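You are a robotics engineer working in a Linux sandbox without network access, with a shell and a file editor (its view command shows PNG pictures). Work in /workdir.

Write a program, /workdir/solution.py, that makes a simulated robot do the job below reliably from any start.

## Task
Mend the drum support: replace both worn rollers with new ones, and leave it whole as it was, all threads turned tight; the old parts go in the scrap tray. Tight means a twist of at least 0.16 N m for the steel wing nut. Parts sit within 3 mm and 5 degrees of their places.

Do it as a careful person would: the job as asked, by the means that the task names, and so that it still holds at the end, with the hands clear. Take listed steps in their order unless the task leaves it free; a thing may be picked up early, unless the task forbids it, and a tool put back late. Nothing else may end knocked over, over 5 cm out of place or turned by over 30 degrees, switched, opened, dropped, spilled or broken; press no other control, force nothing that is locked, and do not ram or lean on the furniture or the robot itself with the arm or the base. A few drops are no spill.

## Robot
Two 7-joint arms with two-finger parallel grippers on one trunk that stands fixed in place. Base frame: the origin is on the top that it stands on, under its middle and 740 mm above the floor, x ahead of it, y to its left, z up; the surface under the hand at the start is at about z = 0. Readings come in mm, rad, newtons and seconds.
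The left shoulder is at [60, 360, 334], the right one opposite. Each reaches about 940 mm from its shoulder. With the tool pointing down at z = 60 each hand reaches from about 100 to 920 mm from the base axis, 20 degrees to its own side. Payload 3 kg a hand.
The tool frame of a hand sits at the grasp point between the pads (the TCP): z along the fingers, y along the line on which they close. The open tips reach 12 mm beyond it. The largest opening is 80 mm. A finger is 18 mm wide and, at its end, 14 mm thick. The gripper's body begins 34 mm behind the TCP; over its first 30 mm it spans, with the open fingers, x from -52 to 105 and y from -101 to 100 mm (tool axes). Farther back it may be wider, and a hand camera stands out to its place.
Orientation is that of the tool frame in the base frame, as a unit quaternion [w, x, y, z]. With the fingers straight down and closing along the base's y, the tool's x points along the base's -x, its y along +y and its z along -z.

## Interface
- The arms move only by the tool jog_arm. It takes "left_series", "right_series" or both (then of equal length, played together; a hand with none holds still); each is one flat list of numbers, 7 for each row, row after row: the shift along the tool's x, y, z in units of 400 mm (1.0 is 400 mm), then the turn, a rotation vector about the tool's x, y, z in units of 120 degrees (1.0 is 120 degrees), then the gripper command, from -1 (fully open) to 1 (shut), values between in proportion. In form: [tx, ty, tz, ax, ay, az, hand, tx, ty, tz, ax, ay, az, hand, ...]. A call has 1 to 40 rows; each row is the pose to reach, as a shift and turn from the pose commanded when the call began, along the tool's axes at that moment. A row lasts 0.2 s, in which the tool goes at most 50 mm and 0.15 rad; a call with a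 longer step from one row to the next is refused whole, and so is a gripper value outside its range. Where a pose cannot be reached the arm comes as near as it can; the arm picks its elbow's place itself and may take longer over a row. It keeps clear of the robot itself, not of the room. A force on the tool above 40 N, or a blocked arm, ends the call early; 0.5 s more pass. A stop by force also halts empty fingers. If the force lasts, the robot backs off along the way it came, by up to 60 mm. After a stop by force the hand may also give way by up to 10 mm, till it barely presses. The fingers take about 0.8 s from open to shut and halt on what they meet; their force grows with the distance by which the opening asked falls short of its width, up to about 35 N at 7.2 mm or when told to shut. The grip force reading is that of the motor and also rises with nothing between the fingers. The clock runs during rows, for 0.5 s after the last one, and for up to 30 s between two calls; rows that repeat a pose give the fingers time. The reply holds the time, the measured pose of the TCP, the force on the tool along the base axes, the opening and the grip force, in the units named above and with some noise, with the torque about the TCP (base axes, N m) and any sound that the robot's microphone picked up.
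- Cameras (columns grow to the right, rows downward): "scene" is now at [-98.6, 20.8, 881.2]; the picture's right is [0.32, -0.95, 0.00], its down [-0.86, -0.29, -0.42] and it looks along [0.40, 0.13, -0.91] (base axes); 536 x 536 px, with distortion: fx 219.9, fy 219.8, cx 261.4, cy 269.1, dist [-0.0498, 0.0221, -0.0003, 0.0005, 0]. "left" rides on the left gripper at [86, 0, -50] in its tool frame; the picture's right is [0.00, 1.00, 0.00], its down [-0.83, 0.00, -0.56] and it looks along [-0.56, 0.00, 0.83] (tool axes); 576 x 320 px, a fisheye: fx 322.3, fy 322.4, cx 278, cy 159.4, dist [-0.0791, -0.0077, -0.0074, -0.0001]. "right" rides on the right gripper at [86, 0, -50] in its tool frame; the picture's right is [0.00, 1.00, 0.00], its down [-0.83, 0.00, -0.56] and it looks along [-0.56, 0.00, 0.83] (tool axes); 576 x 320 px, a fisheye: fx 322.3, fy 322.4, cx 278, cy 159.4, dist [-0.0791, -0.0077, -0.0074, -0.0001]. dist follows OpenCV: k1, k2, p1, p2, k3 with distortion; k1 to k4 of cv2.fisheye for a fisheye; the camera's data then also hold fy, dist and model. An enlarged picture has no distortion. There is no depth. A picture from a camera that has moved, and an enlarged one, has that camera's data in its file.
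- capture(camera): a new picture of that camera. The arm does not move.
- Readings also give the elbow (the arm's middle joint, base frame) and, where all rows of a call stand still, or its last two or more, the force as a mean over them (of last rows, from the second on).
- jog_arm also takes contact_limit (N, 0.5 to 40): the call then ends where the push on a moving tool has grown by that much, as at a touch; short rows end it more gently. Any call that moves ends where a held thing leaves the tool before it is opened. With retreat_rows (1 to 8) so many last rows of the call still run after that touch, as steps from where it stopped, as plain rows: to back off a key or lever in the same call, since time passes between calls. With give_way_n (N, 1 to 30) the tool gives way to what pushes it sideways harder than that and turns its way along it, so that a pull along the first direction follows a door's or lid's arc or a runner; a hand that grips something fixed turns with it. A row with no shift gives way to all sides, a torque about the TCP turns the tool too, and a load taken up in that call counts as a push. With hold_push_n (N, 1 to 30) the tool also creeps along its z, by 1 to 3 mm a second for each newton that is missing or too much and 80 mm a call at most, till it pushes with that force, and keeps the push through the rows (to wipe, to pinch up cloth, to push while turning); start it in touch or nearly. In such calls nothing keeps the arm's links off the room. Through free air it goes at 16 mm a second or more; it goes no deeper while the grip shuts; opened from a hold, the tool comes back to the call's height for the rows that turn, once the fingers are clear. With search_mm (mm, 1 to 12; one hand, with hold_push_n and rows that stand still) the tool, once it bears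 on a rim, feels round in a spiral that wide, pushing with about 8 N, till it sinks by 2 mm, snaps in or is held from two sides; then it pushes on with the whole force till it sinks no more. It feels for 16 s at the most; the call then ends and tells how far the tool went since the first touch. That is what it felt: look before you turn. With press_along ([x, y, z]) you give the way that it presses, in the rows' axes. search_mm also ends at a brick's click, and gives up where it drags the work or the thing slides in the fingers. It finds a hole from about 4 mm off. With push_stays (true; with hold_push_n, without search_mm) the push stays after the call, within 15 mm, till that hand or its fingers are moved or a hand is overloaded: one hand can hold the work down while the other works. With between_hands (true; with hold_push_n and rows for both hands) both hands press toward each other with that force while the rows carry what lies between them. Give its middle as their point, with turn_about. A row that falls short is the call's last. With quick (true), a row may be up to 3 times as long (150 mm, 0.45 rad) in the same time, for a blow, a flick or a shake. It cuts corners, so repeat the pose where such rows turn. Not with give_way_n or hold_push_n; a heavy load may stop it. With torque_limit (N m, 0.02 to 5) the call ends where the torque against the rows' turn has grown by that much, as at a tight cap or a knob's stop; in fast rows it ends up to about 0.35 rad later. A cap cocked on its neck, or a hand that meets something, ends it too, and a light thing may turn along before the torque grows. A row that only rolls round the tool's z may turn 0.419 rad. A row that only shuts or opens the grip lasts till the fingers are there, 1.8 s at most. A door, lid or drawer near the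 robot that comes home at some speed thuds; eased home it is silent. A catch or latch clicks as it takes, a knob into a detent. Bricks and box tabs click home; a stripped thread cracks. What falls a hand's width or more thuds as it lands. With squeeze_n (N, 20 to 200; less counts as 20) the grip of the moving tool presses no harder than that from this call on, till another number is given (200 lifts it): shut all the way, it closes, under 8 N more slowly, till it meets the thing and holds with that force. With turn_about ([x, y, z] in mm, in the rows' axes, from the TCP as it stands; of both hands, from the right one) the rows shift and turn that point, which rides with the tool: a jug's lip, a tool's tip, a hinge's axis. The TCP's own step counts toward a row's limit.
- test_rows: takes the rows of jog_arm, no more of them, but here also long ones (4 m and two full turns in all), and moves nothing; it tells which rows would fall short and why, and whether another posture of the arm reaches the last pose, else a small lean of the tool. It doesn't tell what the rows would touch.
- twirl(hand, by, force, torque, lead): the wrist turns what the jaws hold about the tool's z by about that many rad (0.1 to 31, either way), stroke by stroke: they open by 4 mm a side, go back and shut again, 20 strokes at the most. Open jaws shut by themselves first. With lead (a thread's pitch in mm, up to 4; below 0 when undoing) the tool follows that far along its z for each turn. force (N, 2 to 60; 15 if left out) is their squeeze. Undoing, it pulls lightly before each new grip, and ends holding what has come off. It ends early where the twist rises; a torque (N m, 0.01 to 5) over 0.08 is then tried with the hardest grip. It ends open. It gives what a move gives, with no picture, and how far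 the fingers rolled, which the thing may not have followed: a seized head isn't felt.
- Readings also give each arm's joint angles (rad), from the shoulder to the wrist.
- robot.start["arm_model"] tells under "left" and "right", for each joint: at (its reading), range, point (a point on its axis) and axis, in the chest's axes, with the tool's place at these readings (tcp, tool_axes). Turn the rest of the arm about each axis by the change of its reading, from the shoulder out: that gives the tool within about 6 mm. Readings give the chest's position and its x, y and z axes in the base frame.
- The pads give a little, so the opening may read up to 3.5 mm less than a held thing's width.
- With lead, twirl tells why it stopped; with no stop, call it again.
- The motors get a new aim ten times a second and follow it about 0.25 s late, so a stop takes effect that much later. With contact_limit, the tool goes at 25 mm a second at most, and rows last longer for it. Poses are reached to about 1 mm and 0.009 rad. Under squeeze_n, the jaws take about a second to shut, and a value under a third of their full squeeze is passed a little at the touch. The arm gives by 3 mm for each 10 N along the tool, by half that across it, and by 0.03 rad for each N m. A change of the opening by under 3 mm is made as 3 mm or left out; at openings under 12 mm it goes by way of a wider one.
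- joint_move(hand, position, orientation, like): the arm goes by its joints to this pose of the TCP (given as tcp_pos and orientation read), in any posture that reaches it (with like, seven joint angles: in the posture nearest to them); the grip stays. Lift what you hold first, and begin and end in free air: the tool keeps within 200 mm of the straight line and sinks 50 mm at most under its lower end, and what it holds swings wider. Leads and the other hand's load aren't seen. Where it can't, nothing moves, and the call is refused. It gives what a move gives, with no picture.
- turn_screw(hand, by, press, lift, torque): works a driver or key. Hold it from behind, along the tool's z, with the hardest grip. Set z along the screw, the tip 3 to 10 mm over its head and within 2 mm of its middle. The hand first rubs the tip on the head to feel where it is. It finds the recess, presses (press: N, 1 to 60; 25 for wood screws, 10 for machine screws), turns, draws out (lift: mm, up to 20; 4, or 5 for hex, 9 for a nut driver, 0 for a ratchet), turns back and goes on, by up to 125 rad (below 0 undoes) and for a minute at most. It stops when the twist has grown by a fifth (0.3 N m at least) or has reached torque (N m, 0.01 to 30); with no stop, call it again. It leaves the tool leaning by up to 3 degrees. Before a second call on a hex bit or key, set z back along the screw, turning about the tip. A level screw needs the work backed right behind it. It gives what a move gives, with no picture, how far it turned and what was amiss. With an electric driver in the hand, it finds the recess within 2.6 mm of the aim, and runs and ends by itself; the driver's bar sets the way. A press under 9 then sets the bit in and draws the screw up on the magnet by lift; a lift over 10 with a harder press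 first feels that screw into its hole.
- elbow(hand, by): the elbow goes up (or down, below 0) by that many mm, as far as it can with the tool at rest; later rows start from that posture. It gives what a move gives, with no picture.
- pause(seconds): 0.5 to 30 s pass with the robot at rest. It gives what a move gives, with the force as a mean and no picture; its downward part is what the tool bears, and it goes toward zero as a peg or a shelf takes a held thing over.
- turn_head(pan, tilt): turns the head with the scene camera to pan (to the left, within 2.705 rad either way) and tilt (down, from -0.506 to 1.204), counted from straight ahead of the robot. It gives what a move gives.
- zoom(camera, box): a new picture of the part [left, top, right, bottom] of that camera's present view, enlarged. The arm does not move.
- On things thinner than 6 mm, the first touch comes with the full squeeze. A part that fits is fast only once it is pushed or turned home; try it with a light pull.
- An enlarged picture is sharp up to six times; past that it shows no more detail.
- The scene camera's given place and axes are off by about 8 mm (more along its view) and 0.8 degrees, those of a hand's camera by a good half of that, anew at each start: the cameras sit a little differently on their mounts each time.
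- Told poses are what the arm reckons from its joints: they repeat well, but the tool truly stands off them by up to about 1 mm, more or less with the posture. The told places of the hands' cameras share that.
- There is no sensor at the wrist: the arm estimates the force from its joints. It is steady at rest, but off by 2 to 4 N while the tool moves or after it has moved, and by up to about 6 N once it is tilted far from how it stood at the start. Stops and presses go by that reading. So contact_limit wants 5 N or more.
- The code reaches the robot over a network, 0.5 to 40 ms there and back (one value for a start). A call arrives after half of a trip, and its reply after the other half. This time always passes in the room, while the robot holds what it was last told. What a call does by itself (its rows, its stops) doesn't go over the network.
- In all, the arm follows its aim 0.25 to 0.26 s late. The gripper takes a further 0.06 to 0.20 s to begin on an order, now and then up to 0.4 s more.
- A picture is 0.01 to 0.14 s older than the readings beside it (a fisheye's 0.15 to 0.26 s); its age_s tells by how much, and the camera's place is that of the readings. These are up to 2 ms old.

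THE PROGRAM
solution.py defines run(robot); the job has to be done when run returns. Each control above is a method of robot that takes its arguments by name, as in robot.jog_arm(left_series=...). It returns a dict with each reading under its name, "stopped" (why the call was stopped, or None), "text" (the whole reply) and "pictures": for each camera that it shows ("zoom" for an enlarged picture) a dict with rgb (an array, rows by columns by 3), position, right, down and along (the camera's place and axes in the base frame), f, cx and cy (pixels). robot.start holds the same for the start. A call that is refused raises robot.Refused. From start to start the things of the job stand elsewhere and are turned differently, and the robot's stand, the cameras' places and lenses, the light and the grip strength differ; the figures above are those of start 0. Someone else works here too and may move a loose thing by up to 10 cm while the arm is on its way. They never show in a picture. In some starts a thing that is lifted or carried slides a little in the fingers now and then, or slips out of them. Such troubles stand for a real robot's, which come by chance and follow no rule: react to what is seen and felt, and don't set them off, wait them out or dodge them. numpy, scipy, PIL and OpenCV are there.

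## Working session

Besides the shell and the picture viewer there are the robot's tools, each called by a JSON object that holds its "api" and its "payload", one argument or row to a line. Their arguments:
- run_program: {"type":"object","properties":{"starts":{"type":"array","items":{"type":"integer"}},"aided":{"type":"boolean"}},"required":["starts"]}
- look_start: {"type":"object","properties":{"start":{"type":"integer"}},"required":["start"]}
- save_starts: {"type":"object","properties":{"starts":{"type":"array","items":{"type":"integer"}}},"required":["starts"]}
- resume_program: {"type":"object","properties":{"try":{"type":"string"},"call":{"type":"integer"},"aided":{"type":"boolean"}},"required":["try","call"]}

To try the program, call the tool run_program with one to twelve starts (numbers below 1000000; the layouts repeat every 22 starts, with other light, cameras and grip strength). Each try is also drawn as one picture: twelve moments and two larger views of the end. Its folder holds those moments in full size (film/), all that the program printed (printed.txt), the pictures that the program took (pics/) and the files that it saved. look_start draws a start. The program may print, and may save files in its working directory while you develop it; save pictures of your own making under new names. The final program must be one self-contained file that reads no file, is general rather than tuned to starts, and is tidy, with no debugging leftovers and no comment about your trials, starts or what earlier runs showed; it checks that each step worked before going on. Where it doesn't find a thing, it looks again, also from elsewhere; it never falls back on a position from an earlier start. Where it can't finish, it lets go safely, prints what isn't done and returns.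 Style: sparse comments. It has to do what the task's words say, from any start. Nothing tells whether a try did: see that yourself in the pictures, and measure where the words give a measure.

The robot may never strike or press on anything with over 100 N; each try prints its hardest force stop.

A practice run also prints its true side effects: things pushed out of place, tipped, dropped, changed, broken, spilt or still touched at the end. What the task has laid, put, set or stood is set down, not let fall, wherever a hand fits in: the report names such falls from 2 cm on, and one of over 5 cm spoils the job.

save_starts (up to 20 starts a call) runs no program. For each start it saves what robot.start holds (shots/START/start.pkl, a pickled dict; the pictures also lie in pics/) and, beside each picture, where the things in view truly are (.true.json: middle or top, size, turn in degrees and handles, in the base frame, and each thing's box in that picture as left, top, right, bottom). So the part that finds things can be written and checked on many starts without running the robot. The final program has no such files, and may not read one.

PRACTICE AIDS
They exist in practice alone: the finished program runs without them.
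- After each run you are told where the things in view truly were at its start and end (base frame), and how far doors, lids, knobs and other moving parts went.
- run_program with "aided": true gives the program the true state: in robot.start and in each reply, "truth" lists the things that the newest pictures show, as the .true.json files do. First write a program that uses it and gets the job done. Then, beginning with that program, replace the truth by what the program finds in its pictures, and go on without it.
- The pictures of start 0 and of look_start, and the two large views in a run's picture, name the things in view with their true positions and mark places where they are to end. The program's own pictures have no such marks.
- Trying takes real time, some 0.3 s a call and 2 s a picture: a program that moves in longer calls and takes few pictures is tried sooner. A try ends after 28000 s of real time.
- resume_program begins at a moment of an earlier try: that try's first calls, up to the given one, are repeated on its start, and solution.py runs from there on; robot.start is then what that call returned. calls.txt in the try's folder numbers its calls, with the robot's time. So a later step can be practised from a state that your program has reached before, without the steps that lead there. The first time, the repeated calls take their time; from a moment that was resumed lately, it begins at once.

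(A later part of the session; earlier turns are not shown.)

```bash
cd /workdir; cat src/a_core.py src/b_arms.py src/b_plan.py
```

```text
"""Mend the drum support: swap its two worn rollers for new ones and put it together again.

Lengths are in mm and angles in rad, in the base frame. A hand's pose is (x, y, z, yaw, lean):
the hand camera looks along yaw, and with lean the hand's body tips that way.
"""
import copy
import math
from collections import namedtuple
from contextlib import suppress
from functools import partial

import cv2
import numpy as np
from scipy.optimize import least_squares
from scipy.spatial.transform import Rotation

PI = math.pi
UP = np.array([0.0, 0.0, 1.0])
HALF_SPAN = 90.0
PLATE_TOP = 18.0
STUD_TOP = 96.7
THREAD_PITCH = 1.5
CRUISE = 135.0
FLAT = PI / 8  # between a nut's wings and the flats of its hub
LEANS = (-0.35, 0.8)  # as far as the hand can lean just above the table


class Trouble(Exception):
    """The job cannot go on."""


class Setback(Trouble):
    """A step failed in a way that another attempt may mend."""


def wrap(angle, period=2 * PI):
    return (angle + period / 2) % period - period / 2


def unit(vectors):
    return vectors / (np.linalg.norm(vectors, axis=-1, keepdims=True) + 1e-12)


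def heading(yaw):
    yaw = np.asarray(yaw, float)
    return np.stack([np.cos(yaw), np.sin(yaw), np.zeros_like(yaw)], -1)


def spin(yaw):
    return np.stack([heading(yaw), heading(np.asarray(yaw) + PI / 2), np.broadcast_to(UP, heading(yaw).shape)], -1)


def rotation(vector):
    return Rotation.from_rotvec(vector).as_matrix()


def tool_axes(pose):
    pose = np.asarray(pose, float)
    ahead, side = heading(pose[..., 3]), heading(pose[..., 3] + PI / 2)
    c, s = np.cos(pose[..., 4:5]), np.sin(pose[..., 4:5])
    return np.stack([s * UP - c * ahead, side, -s * ahead - c * UP], -1)


def at_height(pose, z):
    pose = np.array(pose, float)
    pose[..., 2] = z
    return pose


def hover(pose):
    """Where the hand waits before it goes down to the pose."""
    z = np.asarray(pose)[..., 2]
    return at_height(pose, np.where(z < CRUISE, np.maximum(CRUISE, z + 38), z))


def flat_distance(a, b):
    return np.linalg.norm(np.asarray(a)[..., :2] - np.asarray(b)[..., :2], axis=-1)


def stride(a, b, step, turn):
    return max(np.linalg.norm(b[:3] - a[:3]) / step, np.linalg.norm(b[3:] - a[3:]) / turn)


def between(a, b, step, turn):
    count = max(1, math.ceil(stride(a, b, step, turn) - 1e-6))
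    return a + (b - a) * np.linspace(0, 1, count + 1)[1:, None]


def grid(*axes):
    return np.stack(np.meshgrid(*axes, indexing="ij"), -1).reshape(-1, len(axes))


def span(limit, step):
    return np.arange(-(limit // step), limit // step + 1) * float(step)


# ---------------------------------------------------------------- solids, as distance functions

def prism(centre, z0, z1, half=(0.0, 0.0), yaw=0.0, radius=0.0):
    """An upright box, grown sideways by radius."""
    c, s = math.cos(yaw), math.sin(yaw)

    def distance(points):
        x, y, z = points[..., 0] - centre[0], points[..., 1] - centre[1], points[..., 2]
        x, y = np.abs(c * x + s * y) - half[0], np.abs(c * y - s * x) - half[1]
        return corner(corner(x, y) - radius, np.maximum(z - z1, z0 - z))
    return distance


def corner(a, b):
    return np.sqrt(np.maximum(a, 0) ** 2 + np.maximum(b, 0) ** 2) + np.minimum(np.maximum(a, b), 0)


def tube(inner, outer, z0, z1):
    def distance(points):
        r, z = np.sqrt(points[..., 0] ** 2 + points[..., 1] ** 2), points[..., 2]
        return corner(np.maximum(inner - r, r - outer), np.maximum(z0 - z, z - z1))
    return distance


def rod(a, b, radius):
    a, b = np.array(a, float), np.array(b, float)

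    def distance(points):
        t = np.clip((points - a) @ (b - a) / max((b - a) @ (b - a), 1e-9), 0, 1)
        return np.linalg.norm(points - a - t[..., None] * (b - a), axis=-1) - radius
    return distance


def union(*solids):
    return lambda points: np.min([solid(points) for solid in solids], 0)


def placed(solid, place, axes=np.eye(3)):
    place, axes = np.array(place, float), np.array(axes)
    return lambda points: solid((points - place) @ axes)


def clearance(solids, points, radii=0.0):
    """The least gap between the solids and each set of points, up to 100 mm."""
    gap = np.full(points.shape[:-2], 100.0)
    if points.size:
        low, high = points.reshape(-1, 3).min(0), points.reshape(-1, 3).max(0)
        for solid in solids:
            if solid((low + high) / 2) < np.linalg.norm(high - low) / 2 + radii + 100:
                gap = np.minimum(gap, solid(points).min(-1) - radii)
    return gap


def unblocked(solid, points, eye, steps):
    return solid(points[..., None, :] + unit(eye - points)[..., None, :] * steps[:, None]).min(-1) > -0.25


def shell(x, y, z, step):
    """Points on the surface of a box."""
    axes = [np.linspace(lo, hi, math.ceil((hi - lo) / step) + 1) for lo, hi in (x, y, z)]
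    points = grid(*axes)
    return points[((points == points.min(0)) | (points == points.max(0))).any(1)]


# The boxes of the hand's body and camera in the tool's frame, each with how coarsely it may be sampled.
HAND_BOXES = [((-19, 19), (-101, 101), (-50, -34), 1), ((-26, 26), (-102, 102), (-95, -65), 2.5),
              ((-36, 36), (-105, 105), (-160, -95), 2.5), ((-52, -26), (-17, 17), (-90, -44), 1),
              ((74, 110), (-14, 14), (-88, -46), 1.5), ((30, 74), (-14, 14), (-90, -74), 2)]
HAND_BODY = union(*(prism((sum(x) / 2, 0), *z, (np.ptp(x) / 2, y[1])) for x, y, z, _ in HAND_BOXES))


def hand_points(opening, step):
    """Points on the hand, in the tool's frame, for one opening or for each of several."""
    finger = np.vstack([shell((-9, 9), (0, 14), (-8, 12), step * 0.7),
                        shell((-10, 10), (9, 20), (-18, -18), step),
                        shell((-10, 10), (13, 27), (-34, -28), step)])
    points = np.vstack([finger, finger * (1, -1, 1), *(shell(x, y, z, step * coarse) for x, y, z, coarse in HAND_BOXES)])
    travel = np.zeros_like(points)
    travel[:2 * len(finger), 1] = np.repeat([0.5, -0.5], len(finger))
    return points + np.multiply.outer(opening, travel)


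def hand_solid(opening):
    """What of the hand stands in its own camera's way."""
    h = opening / 2
    side = union(prism((0, h + 8), -9, 12.5, (9.5, 8)), prism((0, h + 17), -36, -9, (11, 12)),
                 prism((0, 0), -70, -33, (20, 102)))
    return lambda points: side(np.where((False, True, False), np.abs(points), points))


def trunk_solids():
    solids = [prism((0, 0), 0, 55, radius=50), prism((20, 0), 45, 98, (52, 30)),
              prism((-70, 0), 0, 200, (65, 40)), rod((-15, 0, 90), (-100, 0, 850), 34)]
    for y in (-360, 360):
        solids += [prism((30, y), 0, 30, (105, 100)), prism((60, y), 0, 400, radius=75)]
    return solids


# ---------------------------------------------------------------- shapes

class Shape:
    """A thing in its own frame: its solid, and the edges that it shows, as points with tangents."""

    def __init__(self, solid, lines, walls=(), step=2.0):
        """lines are chains of corners; walls are upright cylinders, each (radius, z0, z1)."""
        self.solid, self.lines, self.walls = solid, lines, walls
        points, tangents = [], []
        for line in lines:
            sides = np.diff(line, axis=0)
            run = np.concatenate([[0], np.linalg.norm(sides, axis=1).cumsum()])
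            count = max(1, round(run[-1] / step))
            marks = (np.arange(count) + 0.5) * run[-1] / count
            side = np.searchsorted(run, marks) - 1
            tangents.append(unit(sides)[side])
            points.append(line[side] + tangents[-1] * (marks - run[side])[:, None])
        self.points = np.vstack(points)
        self.flanks = np.array([(radius, z, side) for radius, z0, z1 in walls for side in (-1, 1)
                                for z in np.arange(z0 + step / 2, z1, step)]).reshape(-1, 3)
        self.tangents = np.vstack([*tangents, np.tile(UP, (len(self.flanks), 1))])
        self.middle = UP * (self.points[:, 2].min() + self.points[:, 2].max()) / 2
        self.radius = np.linalg.norm(self.points - self.middle, axis=1).max()
        self.steps = np.geomspace(1, 1.5 * np.ptp(self.points[:, 2]) + 5, 12 + int(self.radius / 6))

    def core(self):
        """Points inside the outer half of the solid."""
        points = np.random.default_rng(0).uniform(self.points.min(0), self.points.max(0), (1500, 3))
        points = points[self.solid(points) < -1]
        return points[np.argsort(-np.hypot(points[:, 0], points[:, 1]))[:len(points) // 2]][::3]

    def edges(self, eyes):
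        """For each place of the eye: the edge points, and which of them the shape itself does not hide."""
        radius, z, side = self.flanks.T
        away = np.maximum(np.hypot(eyes[:, :1], eyes[:, 1:2]), 1e-6)
        angles = np.arctan2(eyes[:, 1:2], eyes[:, :1]) + side * np.arccos(np.minimum(radius / away, 1))
        points = np.concatenate([np.tile(self.points, (len(eyes), 1, 1)),
                                 heading(angles) * radius[:, None] + UP * z[:, None]], 1)
        return points, unblocked(self.solid, points, eyes[:, None], self.steps)


def rings(radii, heights):
    return [heading(np.linspace(0, 2 * PI, 61)) * radius + UP * z for radius in radii for z in heights]


def rectangles(x, y, heights, rounding=0.01):
    angles = (np.arange(4)[:, None] + np.linspace(0.001, 0.999, 5)).ravel()[np.r_[:20, 0]] * PI / 2
    line = heading(angles) * rounding + np.sign(heading(angles)) * (x - rounding, y - rounding, 0)
    return [line + UP * z for z in heights]


def nut_shape():
    profile = np.array([(9, 3.2), (14.8, 5.5), (20.5, 11), (21.4, 19), (18.4, 22), (13.2, 21.1), (9.6, 11.1), (7.3, 4.4), (9, 3.2)])
    outward = unit(np.diff(profile, axis=0)[:, ::-1] * (1, -1))

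    def wings(points):
        flat = np.stack([np.abs(points[..., 0]), points[..., 2]], -1)
        return corner((flat @ outward.T - (profile[1:] * outward).sum(1)).max(-1), np.abs(points[..., 1]) - 1.9)
    faces = [np.insert(profile * (x, 1), 1, y, 1) for x in (-1, 1) for y in (-1.9, 1.9)]
    return Shape(union(tube(5.3, 11, 0, 10.3), wings), rings((5.3, 11), (0, 10.3)) + faces, [(11, 0, 10.3)])


def bar_shape():
    holes = [ring + (x, 0, 0) for ring in rings([7], (0, 5)) for x in (-HALF_SPAN, HALF_SPAN)]
    rib = [np.array([(-38.5, y, 5), (-38.5, y, 20), (38.5, y, 20), (38.5, y, 5)]) for y in (-3, 3)]
    solid = union(prism((0, 0), 0, 5, (112, 14)), prism((0, 0), 0, 20, (38.5, 3)))
    return Shape(solid, rectangles(112, 14, (0, 5)) + rectangles(38.5, 3, [5]) + holes + rib, step=3)


def roller_shape():
    solid = union(tube(21.4, 29, 5, 25), tube(6.7, 29, 9, 21), tube(6.7, 13, 0, 30))
    return Shape(solid, rings((21.4, 29), (5, 25)) + rings((6.7, 13), (0, 30)), [(29, 5, 25)], step=3)


def sleeve_shape():
    return Shape(tube(6.6, 10.5, 0, 18), rings((6.6, 10.5), (0, 18)), [(10.5, 0, 18)], step=1.5)


# grip: height of the TCP over the part's foot; seat: height of that foot on the support.
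Kind = namedtuple("Kind", "name shape tint reach height grip width opening lean seat round")
NUT = Kind("wing nut", nut_shape(), "steel", 22.0, 22.0, 14.5, 19.7, 48.0, 0.0, 81.0, False)
BAR = Kind("tie bar", bar_shape(), "blue", 113.0, 20.0, 19.0, 5.8, 24.0, 0.0, 76.0, False)
SLEEVE = Kind("sleeve", sleeve_shape(), "brass", 10.5, 18.0, 15.0, 20.3, 42.0, 0.0, 58.0, True)
WORN = Kind("worn roller", roller_shape(), "brown", 29.0, 30.0, 23.0, 57.4, 74.0, math.radians(38), 28.0, True)
NEW = WORN._replace(name="new roller", tint="black")


def upright(kind):
    return kind._replace(lean=0.0) if kind.lean else kind


def stack_shape():
    """One end of the whole support, about its post, with x pointing outward."""
    layers = [(kind.shape, UP * kind.seat - (HALF_SPAN * (kind is BAR), 0, 0)) for kind in (WORN, SLEEVE, BAR, NUT)]
    lines = [line + place for shape, place in layers for line in shape.lines] + rings([4], [STUD_TOP])
    walls = [(radius, z0 + place[2], z1 + place[2]) for shape, place in layers for radius, z0, z1 in shape.walls]
    solid = union(tube(-9, 5, 0, STUD_TOP), *(placed(shape.solid, place) for shape, place in layers))
    stack = Shape(solid, lines, walls, step=3)
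    near = np.concatenate([stack.points[:, 0] > -50, np.ones(len(stack.flanks), bool)])
    stack.points, stack.tangents, stack.radius = stack.points[near[:len(stack.points)]], stack.tangents[near], 62.0
    return stack


# ---------------------------------------------------------------- things

class Part:
    def __init__(self, kind, place, yaw=0.0, post=None):
        """place is the middle of its foot; post is where it sits on the support, if it does."""
        self.kind, self.post, self.lost, self.done = kind, post, False, False
        self.stand(place, yaw)

    def stand(self, place, yaw):
        self.place, self.axes = np.array(place, float), spin(yaw)

    def lay(self, place, axes):
        """Take that pose, or the one that looks the same and is nearer to upright and to the old yaw."""
        if self.kind.round and axes[2, 2] < 0:
            place, axes = place + axes[:, 2] * self.kind.height, axes * (1, -1, -1)
        if axes[:, 0] @ self.axes[:, 0] < 0:
            axes = axes * (-1, -1, 1)
        self.place, self.axes = np.array(place, float), axes

    @property
    def yaw(self):
        return math.atan2(self.axes[1, 0], self.axes[0, 0])

    @property
    def standing(self):
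        return self.axes[2, 2] > math.cos(0.04 if self.kind is BAR else 0.12)

    @property
    def crest(self):
        """The direction that a lean of the hand can turn upright; the bar can only be levelled along its length."""
        return unit(UP - self.axes[:, 0] * self.axes[2, 0]) if self.kind is BAR else self.axes[:, 2]

    @property
    def centre(self):
        return self.place + self.axes @ self.kind.shape.middle

    def solid(self):
        return placed(self.kind.shape.solid, self.place, self.axes)

    def points(self):
        return self.place + self.kind.shape.points @ self.axes.T


class Support:
    def __init__(self, centre, yaw):
        """The idler pulley lies to the left of yaw."""
        self.centre, self.yaw = np.array([centre[0], centre[1], 0.0]), yaw

    def post(self, index):
        """Posts are 0 and 1; 0.5 is the middle between them."""
        return self.centre + heading(self.yaw) * HALF_SPAN * (2 * index - 1)

    def tips(self):
        """Points on the axes of the posts, which are thin enough to pass between the points of the hand."""
        return np.array([self.post(i) + UP * (STUD_TOP - depth) for i in (0, 1) for depth in (4, 14, 24, 34)])

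    def solids(self):
        side = heading(self.yaw + PI / 2)
        return [prism(self.centre + 17 * side, 0, PLATE_TOP, (130, 55), self.yaw),
                prism(self.centre + 17 * side, 0, 7, (152, 12), self.yaw),
                prism(self.centre + 45 * side, 26, 48, radius=22), prism(self.centre + 45 * side, 0, 59, radius=11),
                prism(self.post(0), 0, STUD_TOP, radius=5), prism(self.post(1), 0, STUD_TOP, radius=5)]
< truncated lines 360-544 >
...pening=None, step=35.0, turn=0.12, rest=0, **options):
        """Go through the goals on straight lines. True if nothing stopped the hand."""
        stops = [self.pose, *(np.array(goal, float) for goal in goals)]
        if self.tilt > 0.025 and not self.play([self.pose], self.opening):
            return False
        rows = np.vstack([between(a, b, step, turn) for a, b in zip(stops, stops[1:])] + [stops[-1]] * rest)
        while len(rows):
            wide = np.linalg.norm(rows[:40, 3:] - self.pose[3:], axis=1) > 3.0
            count = wide.argmax() if wide.any() else len(wide)
            if not self.play(rows[:count], self.opening if opening is None else opening, **options):
                return False
            rows = rows[count:]
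        return True

    def grip(self, opening):
        self.move(self.pose, opening=opening)

    def attach(self, part):
        self.load = part
        self.load_place, self.load_axes = (part.place - self.aim) @ self.aim_axes, self.aim_axes.T @ part.axes

    def carried(self, pose):
        """The place and axes of the load with the hand at that pose."""
        axes = tool_axes(pose)
        return pose[:3] + axes @ self.load_place, axes @ self.load_axes

    def load_points(self):
        """In the tool's frame."""
        return self.load_place + self.load.kind.shape.points @ self.load_axes.T

    def feel_down(self, z, step=2.0, limit=5.0):
        """Lower the hand to z. True if it touched something on the way."""
        return not self.move(at_height(self.pose, z), step=step, contact_limit=limit)

    def in_reach(self, goals):
        stops = [self.pose, *goals]
        rows = np.vstack([between(a, b, 150, 1.0) for a, b in zip(stops, stops[1:])])[:40]
        try:
            text = self.robot.test_rows(**self.series(rows, self.opening))["text"]
        except self.robot.Refused:
            return True
        return "fall short" not in text

    def raise_elbow(self):
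        if abs(self.joints[2]) > 0.3:
            try:
                self.read(self.robot.elbow(hand=self.name, by=200))
            except self.robot.Refused:
                return
            self.trim()

    def solids(self):
        tcp, tool, pivots, _ = (value[0] for value in self.chain.forward(self.joints[None]))
        return [rod(pivots[0], pivots[0], 135), rod(pivots[0], pivots[3], 80), rod(pivots[3], pivots[4], 70),
                rod(tcp - 200 * tool[:, 2], tcp - 70 * tool[:, 2], 110)]


# ---------------------------------------------------------------- planning

class OutOfReach(Setback):
    """This arm has no clear way to the pose."""


class Room:
    """What is known of the table, and the ways for the arms among the things on it."""

    def __init__(self, arms):
        self.arms = arms
        self.support = self.tray = self.leaflet = None
        self.parts, self.trunk = [], trunk_solids()
        self.ground = np.zeros((0, 4))  # x, y, bare radius, distance from the table's edge
        self.snags = {arm: [] for arm in arms}  # poses that the hand did not get to
        self.random = np.random.default_rng(0)

    def other(self, arm):
        return self.arms[1 - self.arms.index(arm)]

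    def off_shoulders(self, points):
        return np.min([flat_distance(points, arm.chain.shoulder) for arm in self.arms], 0)

    def mounted(self):
        return [part for part in self.parts if part.post is not None]

    def resting(self, ignore=()):
        """The parts that are at a known place."""
        return [part for part in self.parts if not (part.lost or part in ignore or part in [arm.load for arm in self.arms])]

    def solids(self, ignore=()):
        things = [*self.resting(ignore), self.tray, self.leaflet]
        return self.support.solids() + [thing.solid() for thing in things if thing and thing not in ignore]

    def move_tray(self, tray):
        for part in self.parts:
            if self.tray.holds(part.centre):
                part.place = tray.centre + spin(wrap(tray.yaw - self.tray.yaw, PI)) @ (part.place - self.tray.centre)
        self.tray = tray

    def check(self, arm, poses, body, solids):
        """Joint room and least gap for each pose."""
        room, balls = arm.chain.solve(poses)
        gap = np.full(len(poses), -99.0)
        live = room > 0
        if live.any():
            tcp, axes, balls = poses[live, None, :3], tool_axes(poses[live]), balls[live]
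            points = tcp + (body[live] if body.ndim == 3 else body) @ axes.swapaxes(1, 2)
            gap[live] = np.min([clearance(solids + self.trunk, points), clearance(solids, balls, 68),
                                clearance([HAND_BODY], (self.support.tips() - tcp) @ axes, 5), clearance(self.trunk, balls, 15)], 0)
        return room, gap

    def rank(self, arm, poses, opening, ignore=(), bonus=0.0, need=1.5):
        """The poses that the hand can come down to, best first. Their rows may have further columns."""
        shoulder = self.other(arm).chain.shoulder
        solids = [*self.solids(ignore), rod(shoulder, shoulder, 115)]
        room, gap = self.check(arm, poses, hand_points(opening, 9), solids)
        for snag in self.snags[arm]:
            near = (np.abs(poses[:, :5] - snag) < (10, 10, 10, 0.35, 0.2)).all(1)
            gap[near] = np.minimum(gap[near], 5) - 2
        score = np.broadcast_to(bonus, len(poses)) - 1.5 * np.abs(poses[:, 3] - arm.pose[3])
        keep = (room > 0.06) & (gap > need)
        poses, room, gap, score = poses[keep], room[keep], gap[keep], score[keep]
        if not len(poses):
            return poses
        room_above, gap_above = self.check(arm, hover(poses), hand_points(np.max(opening), 25), solids)
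        room = np.minimum(room, room_above)
        score = score + 3 * np.minimum(gap, 8) + 0.5 * np.minimum(gap, 30) + 0.3 * np.minimum(gap_above, 40)
        order = np.argsort(-score - 40 * np.minimum(room, 0.4))
        return poses[order][((room > 0.06) & (gap_above > 8))[order]]

    def way_gap(self, body, stops, ignore=()):
        """The least gap of points that ride with the tool, on the way through the stops."""
        poses = np.vstack([between(a, b, 6, 0.1) for a, b in zip(stops, stops[1:])])
        return clearance(self.solids(ignore), poses[:, None, :3] + body @ tool_axes(poses).swapaxes(1, 2)).min()

    def routes(self, arm, goal):
        """Clear ways from where the hand is to the goal, short ones first."""
        body = hand_points(arm.opening, 30)
        if arm.load:
            body = np.vstack([body, arm.load_points()])
        start, ends, partner = arm.pose, np.array([arm.pose, goal]), union(*self.other(arm).solids())
        # The robot itself keeps the arms apart, so a way need only be about as far from the other as its ends are.
        slack = max(0, 45 - self.check(arm, ends, body, [partner])[1].min())
        check = partial(self.check, arm, body=body, solids=[*self.solids(), lambda points: partner(points) + slack])
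        room, gap = check(ends)
        gap[room <= 0] = 10

        def clear(*goals):
            stops = [start, *goals]
            poses = np.vstack([between(a, b, 25, 0.2) for a, b in zip(stops, stops[1:])])
            rooms, gaps = check(poses)
            need = (gap - 3 + 0.1 * np.linalg.norm(poses[:, None, :3] - ends[:, :3], axis=2)).min(1)
            tight = ~((rooms > 0.02) & (gaps > np.minimum(need, 25)))
            return not tight[0 if room[0] > 0.02 else min(3, len(poses) - 1):].any()

        if clear(goal):
            yield [goal]
        for spread in (0.5, 1.0, 2.0):
            vias = start + (goal - start) * self.random.random((150, 5))
            vias += self.random.normal(size=(150, 5)) * (110, 110, 70, 0.3, 0) * spread
            vias[:, 2] = np.clip(vias[:, 2], min(start[2], goal[2]), 560)
            rooms, gaps = check(vias)
            vias = vias[(rooms > 0.15) & (gaps > 35)]
            for via in sorted(vias, key=lambda via: stride(start, via, 1, 0.01) + stride(via, goal, 1, 0.01))[:25]:
                if clear(via, goal):
                    yield [via, goal]
        for z in (330, 420):
            high = [at_height(start, max(z, start[2])), at_height(goal, max(z, goal[2])), goal]
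            if clear(*high):
                yield high

    def travel(self, arm, poses, opening=None):
        """Bring the hand over the first of the poses that the robot can reach, and return that pose."""
        if arm.pose[2] < CRUISE - 3:
            arm.move(hover(arm.pose), step=20)
        arm.raise_elbow()
        tried = []
        for pose in poses:
            if len(tried) == 8:
                break
            if any(stride(pose, other, 15, 0.3) < 1 for other in tried):
                continue
            tried.append(pose)
            for _, goals in zip(range(2), self.routes(arm, hover(pose))):
                if arm.in_reach([*goals, pose]):
                    arm.parked = False
                    if not arm.move(*goals, opening=opening, rest=2):
                        raise Setback(f"the {arm.name} arm was stopped on its way: {arm.stopped}")
                    arm.trim()
                    return np.array(pose)
        raise OutOfReach(f"the {arm.name} arm finds no way to its next place")

    def park(self, arm):
        """Lift the hand out of the other's way and out of the head's sight."""
        if arm.parked:
            return
        spots = self.ground[np.abs(flat_distance(self.ground, arm.chain.shoulder) - 385) < 25]
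        apart = np.minimum(flat_distance(spots, self.support.centre), flat_distance(spots, self.other(arm).chain.shoulder))
        azimuth = arm.chain.azimuth(spots)
        order = np.argsort(-apart - 6 * np.minimum(spots[:, 3], 170) + 900 * np.maximum(np.abs(azimuth) - 1, 0))
        poses = np.column_stack([spots[:, :2], np.full(len(spots), 500), azimuth, np.zeros(len(spots))])
        self.travel(arm, poses[order])
        arm.parked = True

    def engage(self, arm):
        self.park(self.other(arm))

    def bare_spots(self, outline, arms):
        """Places on the table that these arms reach and where the outline has room, best first."""
        spots = self.ground[(self.ground[:, 2] > 30) & (self.ground[:, 3] > 90) & (self.off_shoulders(self.ground) > 260)]
        strain = {arm: np.abs(flat_distance(spots, arm.chain.shoulder) - 550) - 175 for arm in self.arms}
        worst = np.max([strain[arm] for arm in arms], 0)
        shared = np.max(list(strain.values()), 0)[worst < 80] < 0
        places, worst = spots[worst < 80, :3] * (1, 1, 0), worst[worst < 80]
        outlines = places[:, None] + outline
        space = clearance(self.solids() + self.trunk, outlines)
        if self.leaflet:
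            space = np.minimum(space, clearance([self.leaflet.solid()], outlines) - 40)
        score = 5 * np.minimum(space, 60) - flat_distance(places, self.support.centre) - 80 * shared - 6 * np.maximum(worst, 0)
        chosen = []
        for i in np.argsort(-score):
            if space[i] > 18 and len(chosen) < 50 and all(flat_distance(places[i], place) > 30 for place in chosen):
                under = self.ground[flat_distance(outlines[i, :, None], self.ground).argmin(1)]
                if under[:, 2].min() > 0 and under[:, 3].min() > 45:
                    chosen.append(places[i])
        return chosen


def stances(place, kind, yaws=None):
    """Poses of the hand in which it holds a standing part of that kind with its foot at place."""
    yaws = np.arange(-5.0, 5.0, PI / 24) if yaws is None else np.array(yaws, float)
    points = place + UP * kind.grip + heading(yaws) * 3 * kind.lean
    return np.column_stack([points, yaws, np.full(len(yaws), kind.lean)])


def footing(pose, kind):
    """The place that a stance belongs to."""
    return pose[:3] - UP * kind.grip - heading(pose[3]) * 3 * pose[4]


def outlooks(point, height, ahead, leeway):
    """Poses in which the hand's camera sees the point, best from so far ahead; and how far each is off that."""
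    yaw, back, side = grid(np.arange(-5.0, 5.0, PI / 8), np.arange(0, leeway, 25), span(leeway, 30)).T
    places = at_height(point, height) - heading(yaw) * (ahead + back)[:, None] - heading(yaw + PI / 2) * side[:, None]
    return np.column_stack([places, yaw, 0 * yaw]), np.hypot(back, side)


def turns_of(yaws, period):
    """The yaws that equal one of those but for the period."""
    yaws = np.add.outer(wrap(np.array(yaws), period), period * np.arange(-3, 4)).ravel()
    return yaws[np.abs(yaws) < 5.2]


def righting(part, yaw, lean):
    """The lean that brings a held part nearest to upright, and the tilt that is then left."""
    turn = np.arctan2(-heading(yaw) @ part.crest, part.crest[2])
    if part.kind.round:
        turn = min(turn, turn - np.sign(turn) * PI, key=lambda turn: abs(lean + turn - np.clip(lean + turn, *LEANS)))
    elif part.kind is NUT and abs(turn) > 1.85:
        turn -= np.sign(turn) * PI / 2  # too far for one go: first onto the side of its hub
    end = np.clip(lean + turn, *LEANS)
    return end, abs(lean + turn - end)


def rough_grips(part):
    """Ways to take a part however it lies: rows of pose, opening and merit."""
    kind, axis, points = part.kind, part.crest, part.points()
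    if kind is BAR:
        anchors = grid([0, -25, 25], [0], [15 if part.axes[2, 2] > 0.3 else 8])
        yaws = np.array([part.yaw])
    else:
        anchors = grid([0], [0], [6, 15] if kind is NUT else [kind.height / 2, kind.height - 2.5][:1 + part.standing])
        yaws = (part.yaw + FLAT if part.standing else math.atan2(axis[1], axis[0])) + np.arange(12) * PI / 12
    sweep = grid([-7, 0, 7], span(44, 1), [-4, 2, 9])
    solid, floor, rows = part.solid(), max(points[:, 2].min(), 0), []
    for yaw, lean in grid(wrap(np.concatenate([yaws, yaws + PI])), [LEANS[0], 0, 0.3, 0.6, LEANS[1]]):
        axes = tool_axes([0, 0, 0, yaw, lean])
        side = axes[:, 1]
        skew = abs(axis @ side)
        merit = -40 * righting(part, yaw, lean)[1] - 150 * min(skew, 0.3) - 200 * skew * (1 - skew) - 4 * abs(lean)
        if kind is NUT:
            merit -= 20 * max(abs(math.sin(2 * math.acos(min(abs(part.axes[:, 0] @ side), 1)))) - 0.7, 0)
        for anchor, depth in [(anchor, depth) for anchor in anchors for depth in (4, 8)]:
            tcp = part.place + part.axes @ anchor - depth * axes[:, 2]
            tcp[2] = max(tcp[2], floor + 2 + 12 * math.cos(lean) + 9 * abs(math.sin(lean)))
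            inside = sweep[solid(tcp + sweep @ axes.T) < 0.3, 1]
            if len(inside) > 8:
                width = np.ptp(inside) + 1
                short = 0 if kind is BAR else np.ptp(points @ side) - width
                for spare in (18, 8):
                    rows += [(*(tcp + side * (inside.min() + inside.max()) / 2), each, lean, min(width + spare, 80),
                              merit - 2 * min(short, 8) - 2 * depth - 0.1 * abs(anchor[0]) - 0.5 * anchor[2]) for each in turns_of([yaw], 2 * PI)]
    return np.array(rows).reshape(-1, 7)
```

```bash
cd /workdir; sed -n 355,400p src/a_core.py; sed -n 1,150p src/b_arms.py
```

```text
        side = heading(self.yaw + PI / 2)
        return [prism(self.centre + 17 * side, 0, PLATE_TOP, (130, 55), self.yaw),
                prism(self.centre + 17 * side, 0, 7, (152, 12), self.yaw),
                prism(self.centre + 45 * side, 26, 48, radius=22), prism(self.centre + 45 * side, 0, 59, radius=11),
                prism(self.post(0), 0, STUD_TOP, radius=5), prism(self.post(1), 0, STUD_TOP, radius=5)]


class Tray:
    FLOOR, RIM = 4.0, 35.0
    SHAPE = Shape(prism((0, 0), 0, 1), rectangles(88, 58, [RIM], 14) + rectangles(82.5, 52.5, [RIM], 9), step=4)

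    def __init__(self, centre, yaw):
        self.centre, self.yaw = np.array([centre[0], centre[1], 0.0]), yaw

    def solid(self):
        outer = prism(self.centre, 0, self.RIM, (76, 46), self.yaw, 12)
        inner = prism(self.centre, -99, 999, (72, 42), self.yaw, 6)
        return lambda points: np.maximum(outer(points), -inner(points))

    def holds(self, place):
        return bool((np.abs((place - self.centre) @ spin(self.yaw)) < (70, 40, self.RIM)).all())


class Leaflet:
    WIDTH, DEPTH, HEIGHT, SLOPE = 420.0, 193.0, 265.0, math.radians(28)

    def __init__(self, foot, yaw):
        """foot is the middle of the sheet's lower edge; the sheet leans back to the left of yaw."""
        self.foot, self.yaw = np.array([foot[0], foot[1], 0.0]), yaw

    def points(self):
        sheet = on_sheet(np.linspace(-215, 215, 12), np.linspace(0, 300, 8))
        return self.foot + np.vstack([sheet, grid([-210, 210], [self.DEPTH], [0])]) @ spin(self.yaw).T

    def solid(self):
        back = heading(self.yaw + PI / 2)
        box = prism(self.foot + back * self.DEPTH / 2, 0, self.HEIGHT, (self.WIDTH / 2, self.DEPTH / 2), self.yaw, 10)
        front = UP * math.sin(self.SLOPE) - back * math.cos(self.SLOPE)
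        return lambda points: np.maximum(box(points), (points - self.foot) @ front - 10)


def on_sheet(across, up):
    """Points of the leaflet's sheet, in the leaflet's frame."""
    return grid(across, up) @ [(1, 0, 0), (0, math.sin(Leaflet.SLOPE), math.cos(Leaflet.SLOPE))]


# ---------------------------------------------------------------- arms

class Chain:
    """Kinematics of one arm, for many poses at once."""

    def __init__(self, model, chest):
        self.rest, self.limits = np.array(model["at"]), np.array(model["range"])
        self.pivots = np.array(model["point"]) + chest
        self.axes = np.array(model["axis"]) / np.linalg.norm(model["axis"], axis=1)[:, None]
        self.tcp, self.tool = np.array(model["tcp"]) + chest, np.array(model["tool_axes"]).T
        self.shoulder = self.pivots[0]
        self.senses = np.sign(self.axes[[0, 6], 2])

    def forward(self, joints):
        turn, shift = np.tile(np.eye(3), (len(joints), 1, 1)), np.zeros((len(joints), 3))
        pivots, axes = [], []
        for i, (pivot, axis) in enumerate(zip(self.pivots, self.axes)):
            pivots.append(turn @ pivot + shift)
            axes.append(turn @ axis)
            k = np.cross(np.eye(3), axis)
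            angle = (joints[:, i] - self.rest[i])[:, None, None]
            turn = turn @ (np.eye(3) + np.sin(angle) * k + (1 - np.cos(angle)) * (k @ k))
            shift = pivots[-1] - turn @ pivot
        return turn @ self.tcp + shift, turn @ self.tool, np.stack(pivots, 1), np.stack(axes, 1)

    def azimuth(self, points):
        return np.arctan2(points[..., 1] - self.shoulder[1], points[..., 0] - self.shoulder[0])

    def yaw_of(self, joints):
        return joints[[0, 6]] @ self.senses

    def joints_for(self, poses):
        """Joint angles with the elbow upright, and which of the poses they do reach."""
        goal, axes = poses[:, :3], tool_axes(poses)
        azimuth = self.azimuth(goal - 200 * axes[..., 2])
        joints = np.tile([0.0, 0.3, 0.0, 2.2, 0.0, 0.6, 0.0], (len(poses), 1))
        joints[:, 0], joints[:, 6] = azimuth * self.senses[0], (poses[:, 3] - azimuth) * self.senses[1]
        free = [0, 1, 3, 4, 5, 6]
        for _ in range(14):
            tcp, tool, pivots, hinges = self.forward(joints)
            twist = np.cross(tool.swapaxes(1, 2), axes.swapaxes(1, 2)).sum(1) / 2
            error = np.hstack([(goal - tcp) / 300, twist])
            reached = np.abs(error).max(1) < 0.003
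            if reached.all():
                break
            jacobian = np.concatenate([np.cross(hinges, tcp[:, None] - pivots) / 300, hinges], 2)[:, free]
            step = np.linalg.solve(jacobian @ jacobian.swapaxes(1, 2) + 1e-3 * np.eye(6), jacobian @ error[..., None])
            joints[:, free] += step[..., 0] / np.maximum(1, np.abs(step).max(1) / 0.5)
        return joints, reached

    def solve(self, poses):
        """For each pose, the room left in the tightest joint and the middles of balls that cover the links."""
        joints, reached = self.joints_for(poses)
        room = np.minimum(joints - self.limits[:, 0], self.limits[:, 1] - joints)
        room[:, 3] = np.minimum(2 * room[:, 3], joints[:, 3] - 0.85)
        return np.where(reached, room.min(1), -1.0), self.balls(joints)

    def balls(self, joints):
        tcp, tool, pivots, hinges = self.forward(joints)
        forearm = pivots[:, 3, None] + (pivots[:, 4] - pivots[:, 3])[:, None] * np.linspace(0, 1, 7)[:, None]
        across = 68 * hinges[:, 5, None]
        neck = tcp[:, None] - tool[:, None, :, 2] * np.array([150, 195, 235])[:, None]
        return np.concatenate([forearm, forearm[:, 4:] + across, forearm[:, 4:] - across, neck], 1)


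class Arm:
    def __init__(self, robot, name):
        self.robot, self.name = robot, name
        self.chain = Chain(robot.start["arm_model"][name], np.array(robot.start["chest position"]))
        self.load, self.load_place, self.load_axes = None, np.zeros(3), np.eye(3)
        self.support, self.parked = None, False  # the support is where this arm's own camera found it
        self.read(robot.start)
        self.resync()
        self.opening = self.width

    def read(self, reply):
        w, x, y, z = reply[self.name + "_orientation"]
        self.tcp = np.array(reply[self.name + "_tcp_pos"], float)
        self.axes = Rotation.from_quat([x, y, z, w]).as_matrix()
        self.joints = np.array(reply[self.name + "_joint angles"], float)
        self.width = reply[self.name + "_gripper_width"]
        self.stopped = reply.get("stopped")

    def resync(self):
        """Take the measured pose for the commanded one, as the robot does after a stop."""
        near = self.chain.yaw_of(self.joints)
        yaw = near + wrap(math.atan2(self.axes[1, 1], self.axes[0, 1]) - PI / 2 - near)
        self.pose = np.array([*self.tcp, yaw, math.asin(self.axes[2, 0])])
        self.aim, self.aim_axes = self.tcp.copy(), self.axes.copy()

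    @property
    def tilt(self):
        """A sideways tilt, which only a stop can leave and no pose expresses."""
        return abs(self.aim_axes[2, 1])

    def trim(self):
        """In free air, draw the reckoned command toward the readings."""
        error, twist = self.tcp - self.aim, Rotation.from_matrix(self.axes @ self.aim_axes.T).as_rotvec()
        if np.linalg.norm(error) > 1.8 or np.linalg.norm(twist) > 0.025:
            return self.resync()
        self.aim, self.aim_axes = self.aim + 0.3 * error, rotation(0.25 * twist) @ self.aim_axes

    def series(self, poses, openings):
        shifts = (poses[:, :3] - self.aim) @ self.aim_axes / 400
        turns = Rotation.from_matrix(self.aim_axes.T @ tool_axes(poses)).as_rotvec()
        for before, turn in zip(turns, turns[1:]):
            if np.linalg.norm(turn - before) > PI:
                turn *= 1 - 2 * PI / np.linalg.norm(turn)
        grips = np.clip(1 - np.broadcast_to(openings, len(poses)) / 40, -1, 1)
        rows = np.column_stack([shifts, turns / (2 * PI / 3), grips])
        lead = np.linspace(rows[0] * (np.arange(7) == 6), rows[0], 2 + int(self.tilt / 0.04))[1:-1]
        return {self.name + "_series": np.vstack([lead, rows]).ravel().tolist()}

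    def play(self, poses, openings, **options):
        """One jog through the poses. True if it ran to its end."""
        poses = np.array(poses, float)
        self.opening = float(np.ravel(openings)[-1])
        try:
            reply = self.robot.jog_arm(**self.series(poses, openings), **options)
        except self.robot.Refused as refusal:
            self.resync()
            raise Setback(f"the {self.name} arm refused a move: {refusal}") from None
        self.read(reply)
        if "out of reach" in reply["text"]:
            self.resync()
            raise Setback(f"the {self.name} arm fell short of a pose")
        if self.stopped and "on the row's line" in self.stopped:
            way = poses[-1, :3] - self.aim
            self.aim = self.aim + way * ((self.tcp - self.aim) @ way) / max(way @ way, 1e-9)
            self.pose = np.array([*self.aim, *poses[-1, 3:]])
            self.aim_axes = tool_axes(self.pose)
        elif self.stopped or "hold_push_n" in options:
            self.resync()
        else:
            self.pose, self.aim, self.aim_axes = poses[-1], poses[-1, :3].copy(), tool_axes(poses[-1])
        if self.load and self.opening == 0 and self.width < 2.5:
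            part, self.load = self.load, None
            part.place, part.post, part.lost = self.tcp * (1, 1, 0), None, True
            raise Setback(f"the {part.kind.name} slipped out of the {self.name} hand")
        if self.load and "left the tool" in (self.stopped or ""):
            raise Setback(f"the {self.load.kind.name} is slipping out of the {self.name} hand")
        return not self.stopped

    def move(self, *goals, opening=None, step=35.0, turn=0.12, rest=0, **options):
        """Go through the goals on straight lines. True if nothing stopped the hand."""
        stops = [self.pose, *(np.array(goal, float) for goal in goals)]
        if self.tilt > 0.025 and not self.play([self.pose], self.opening):
            return False
```

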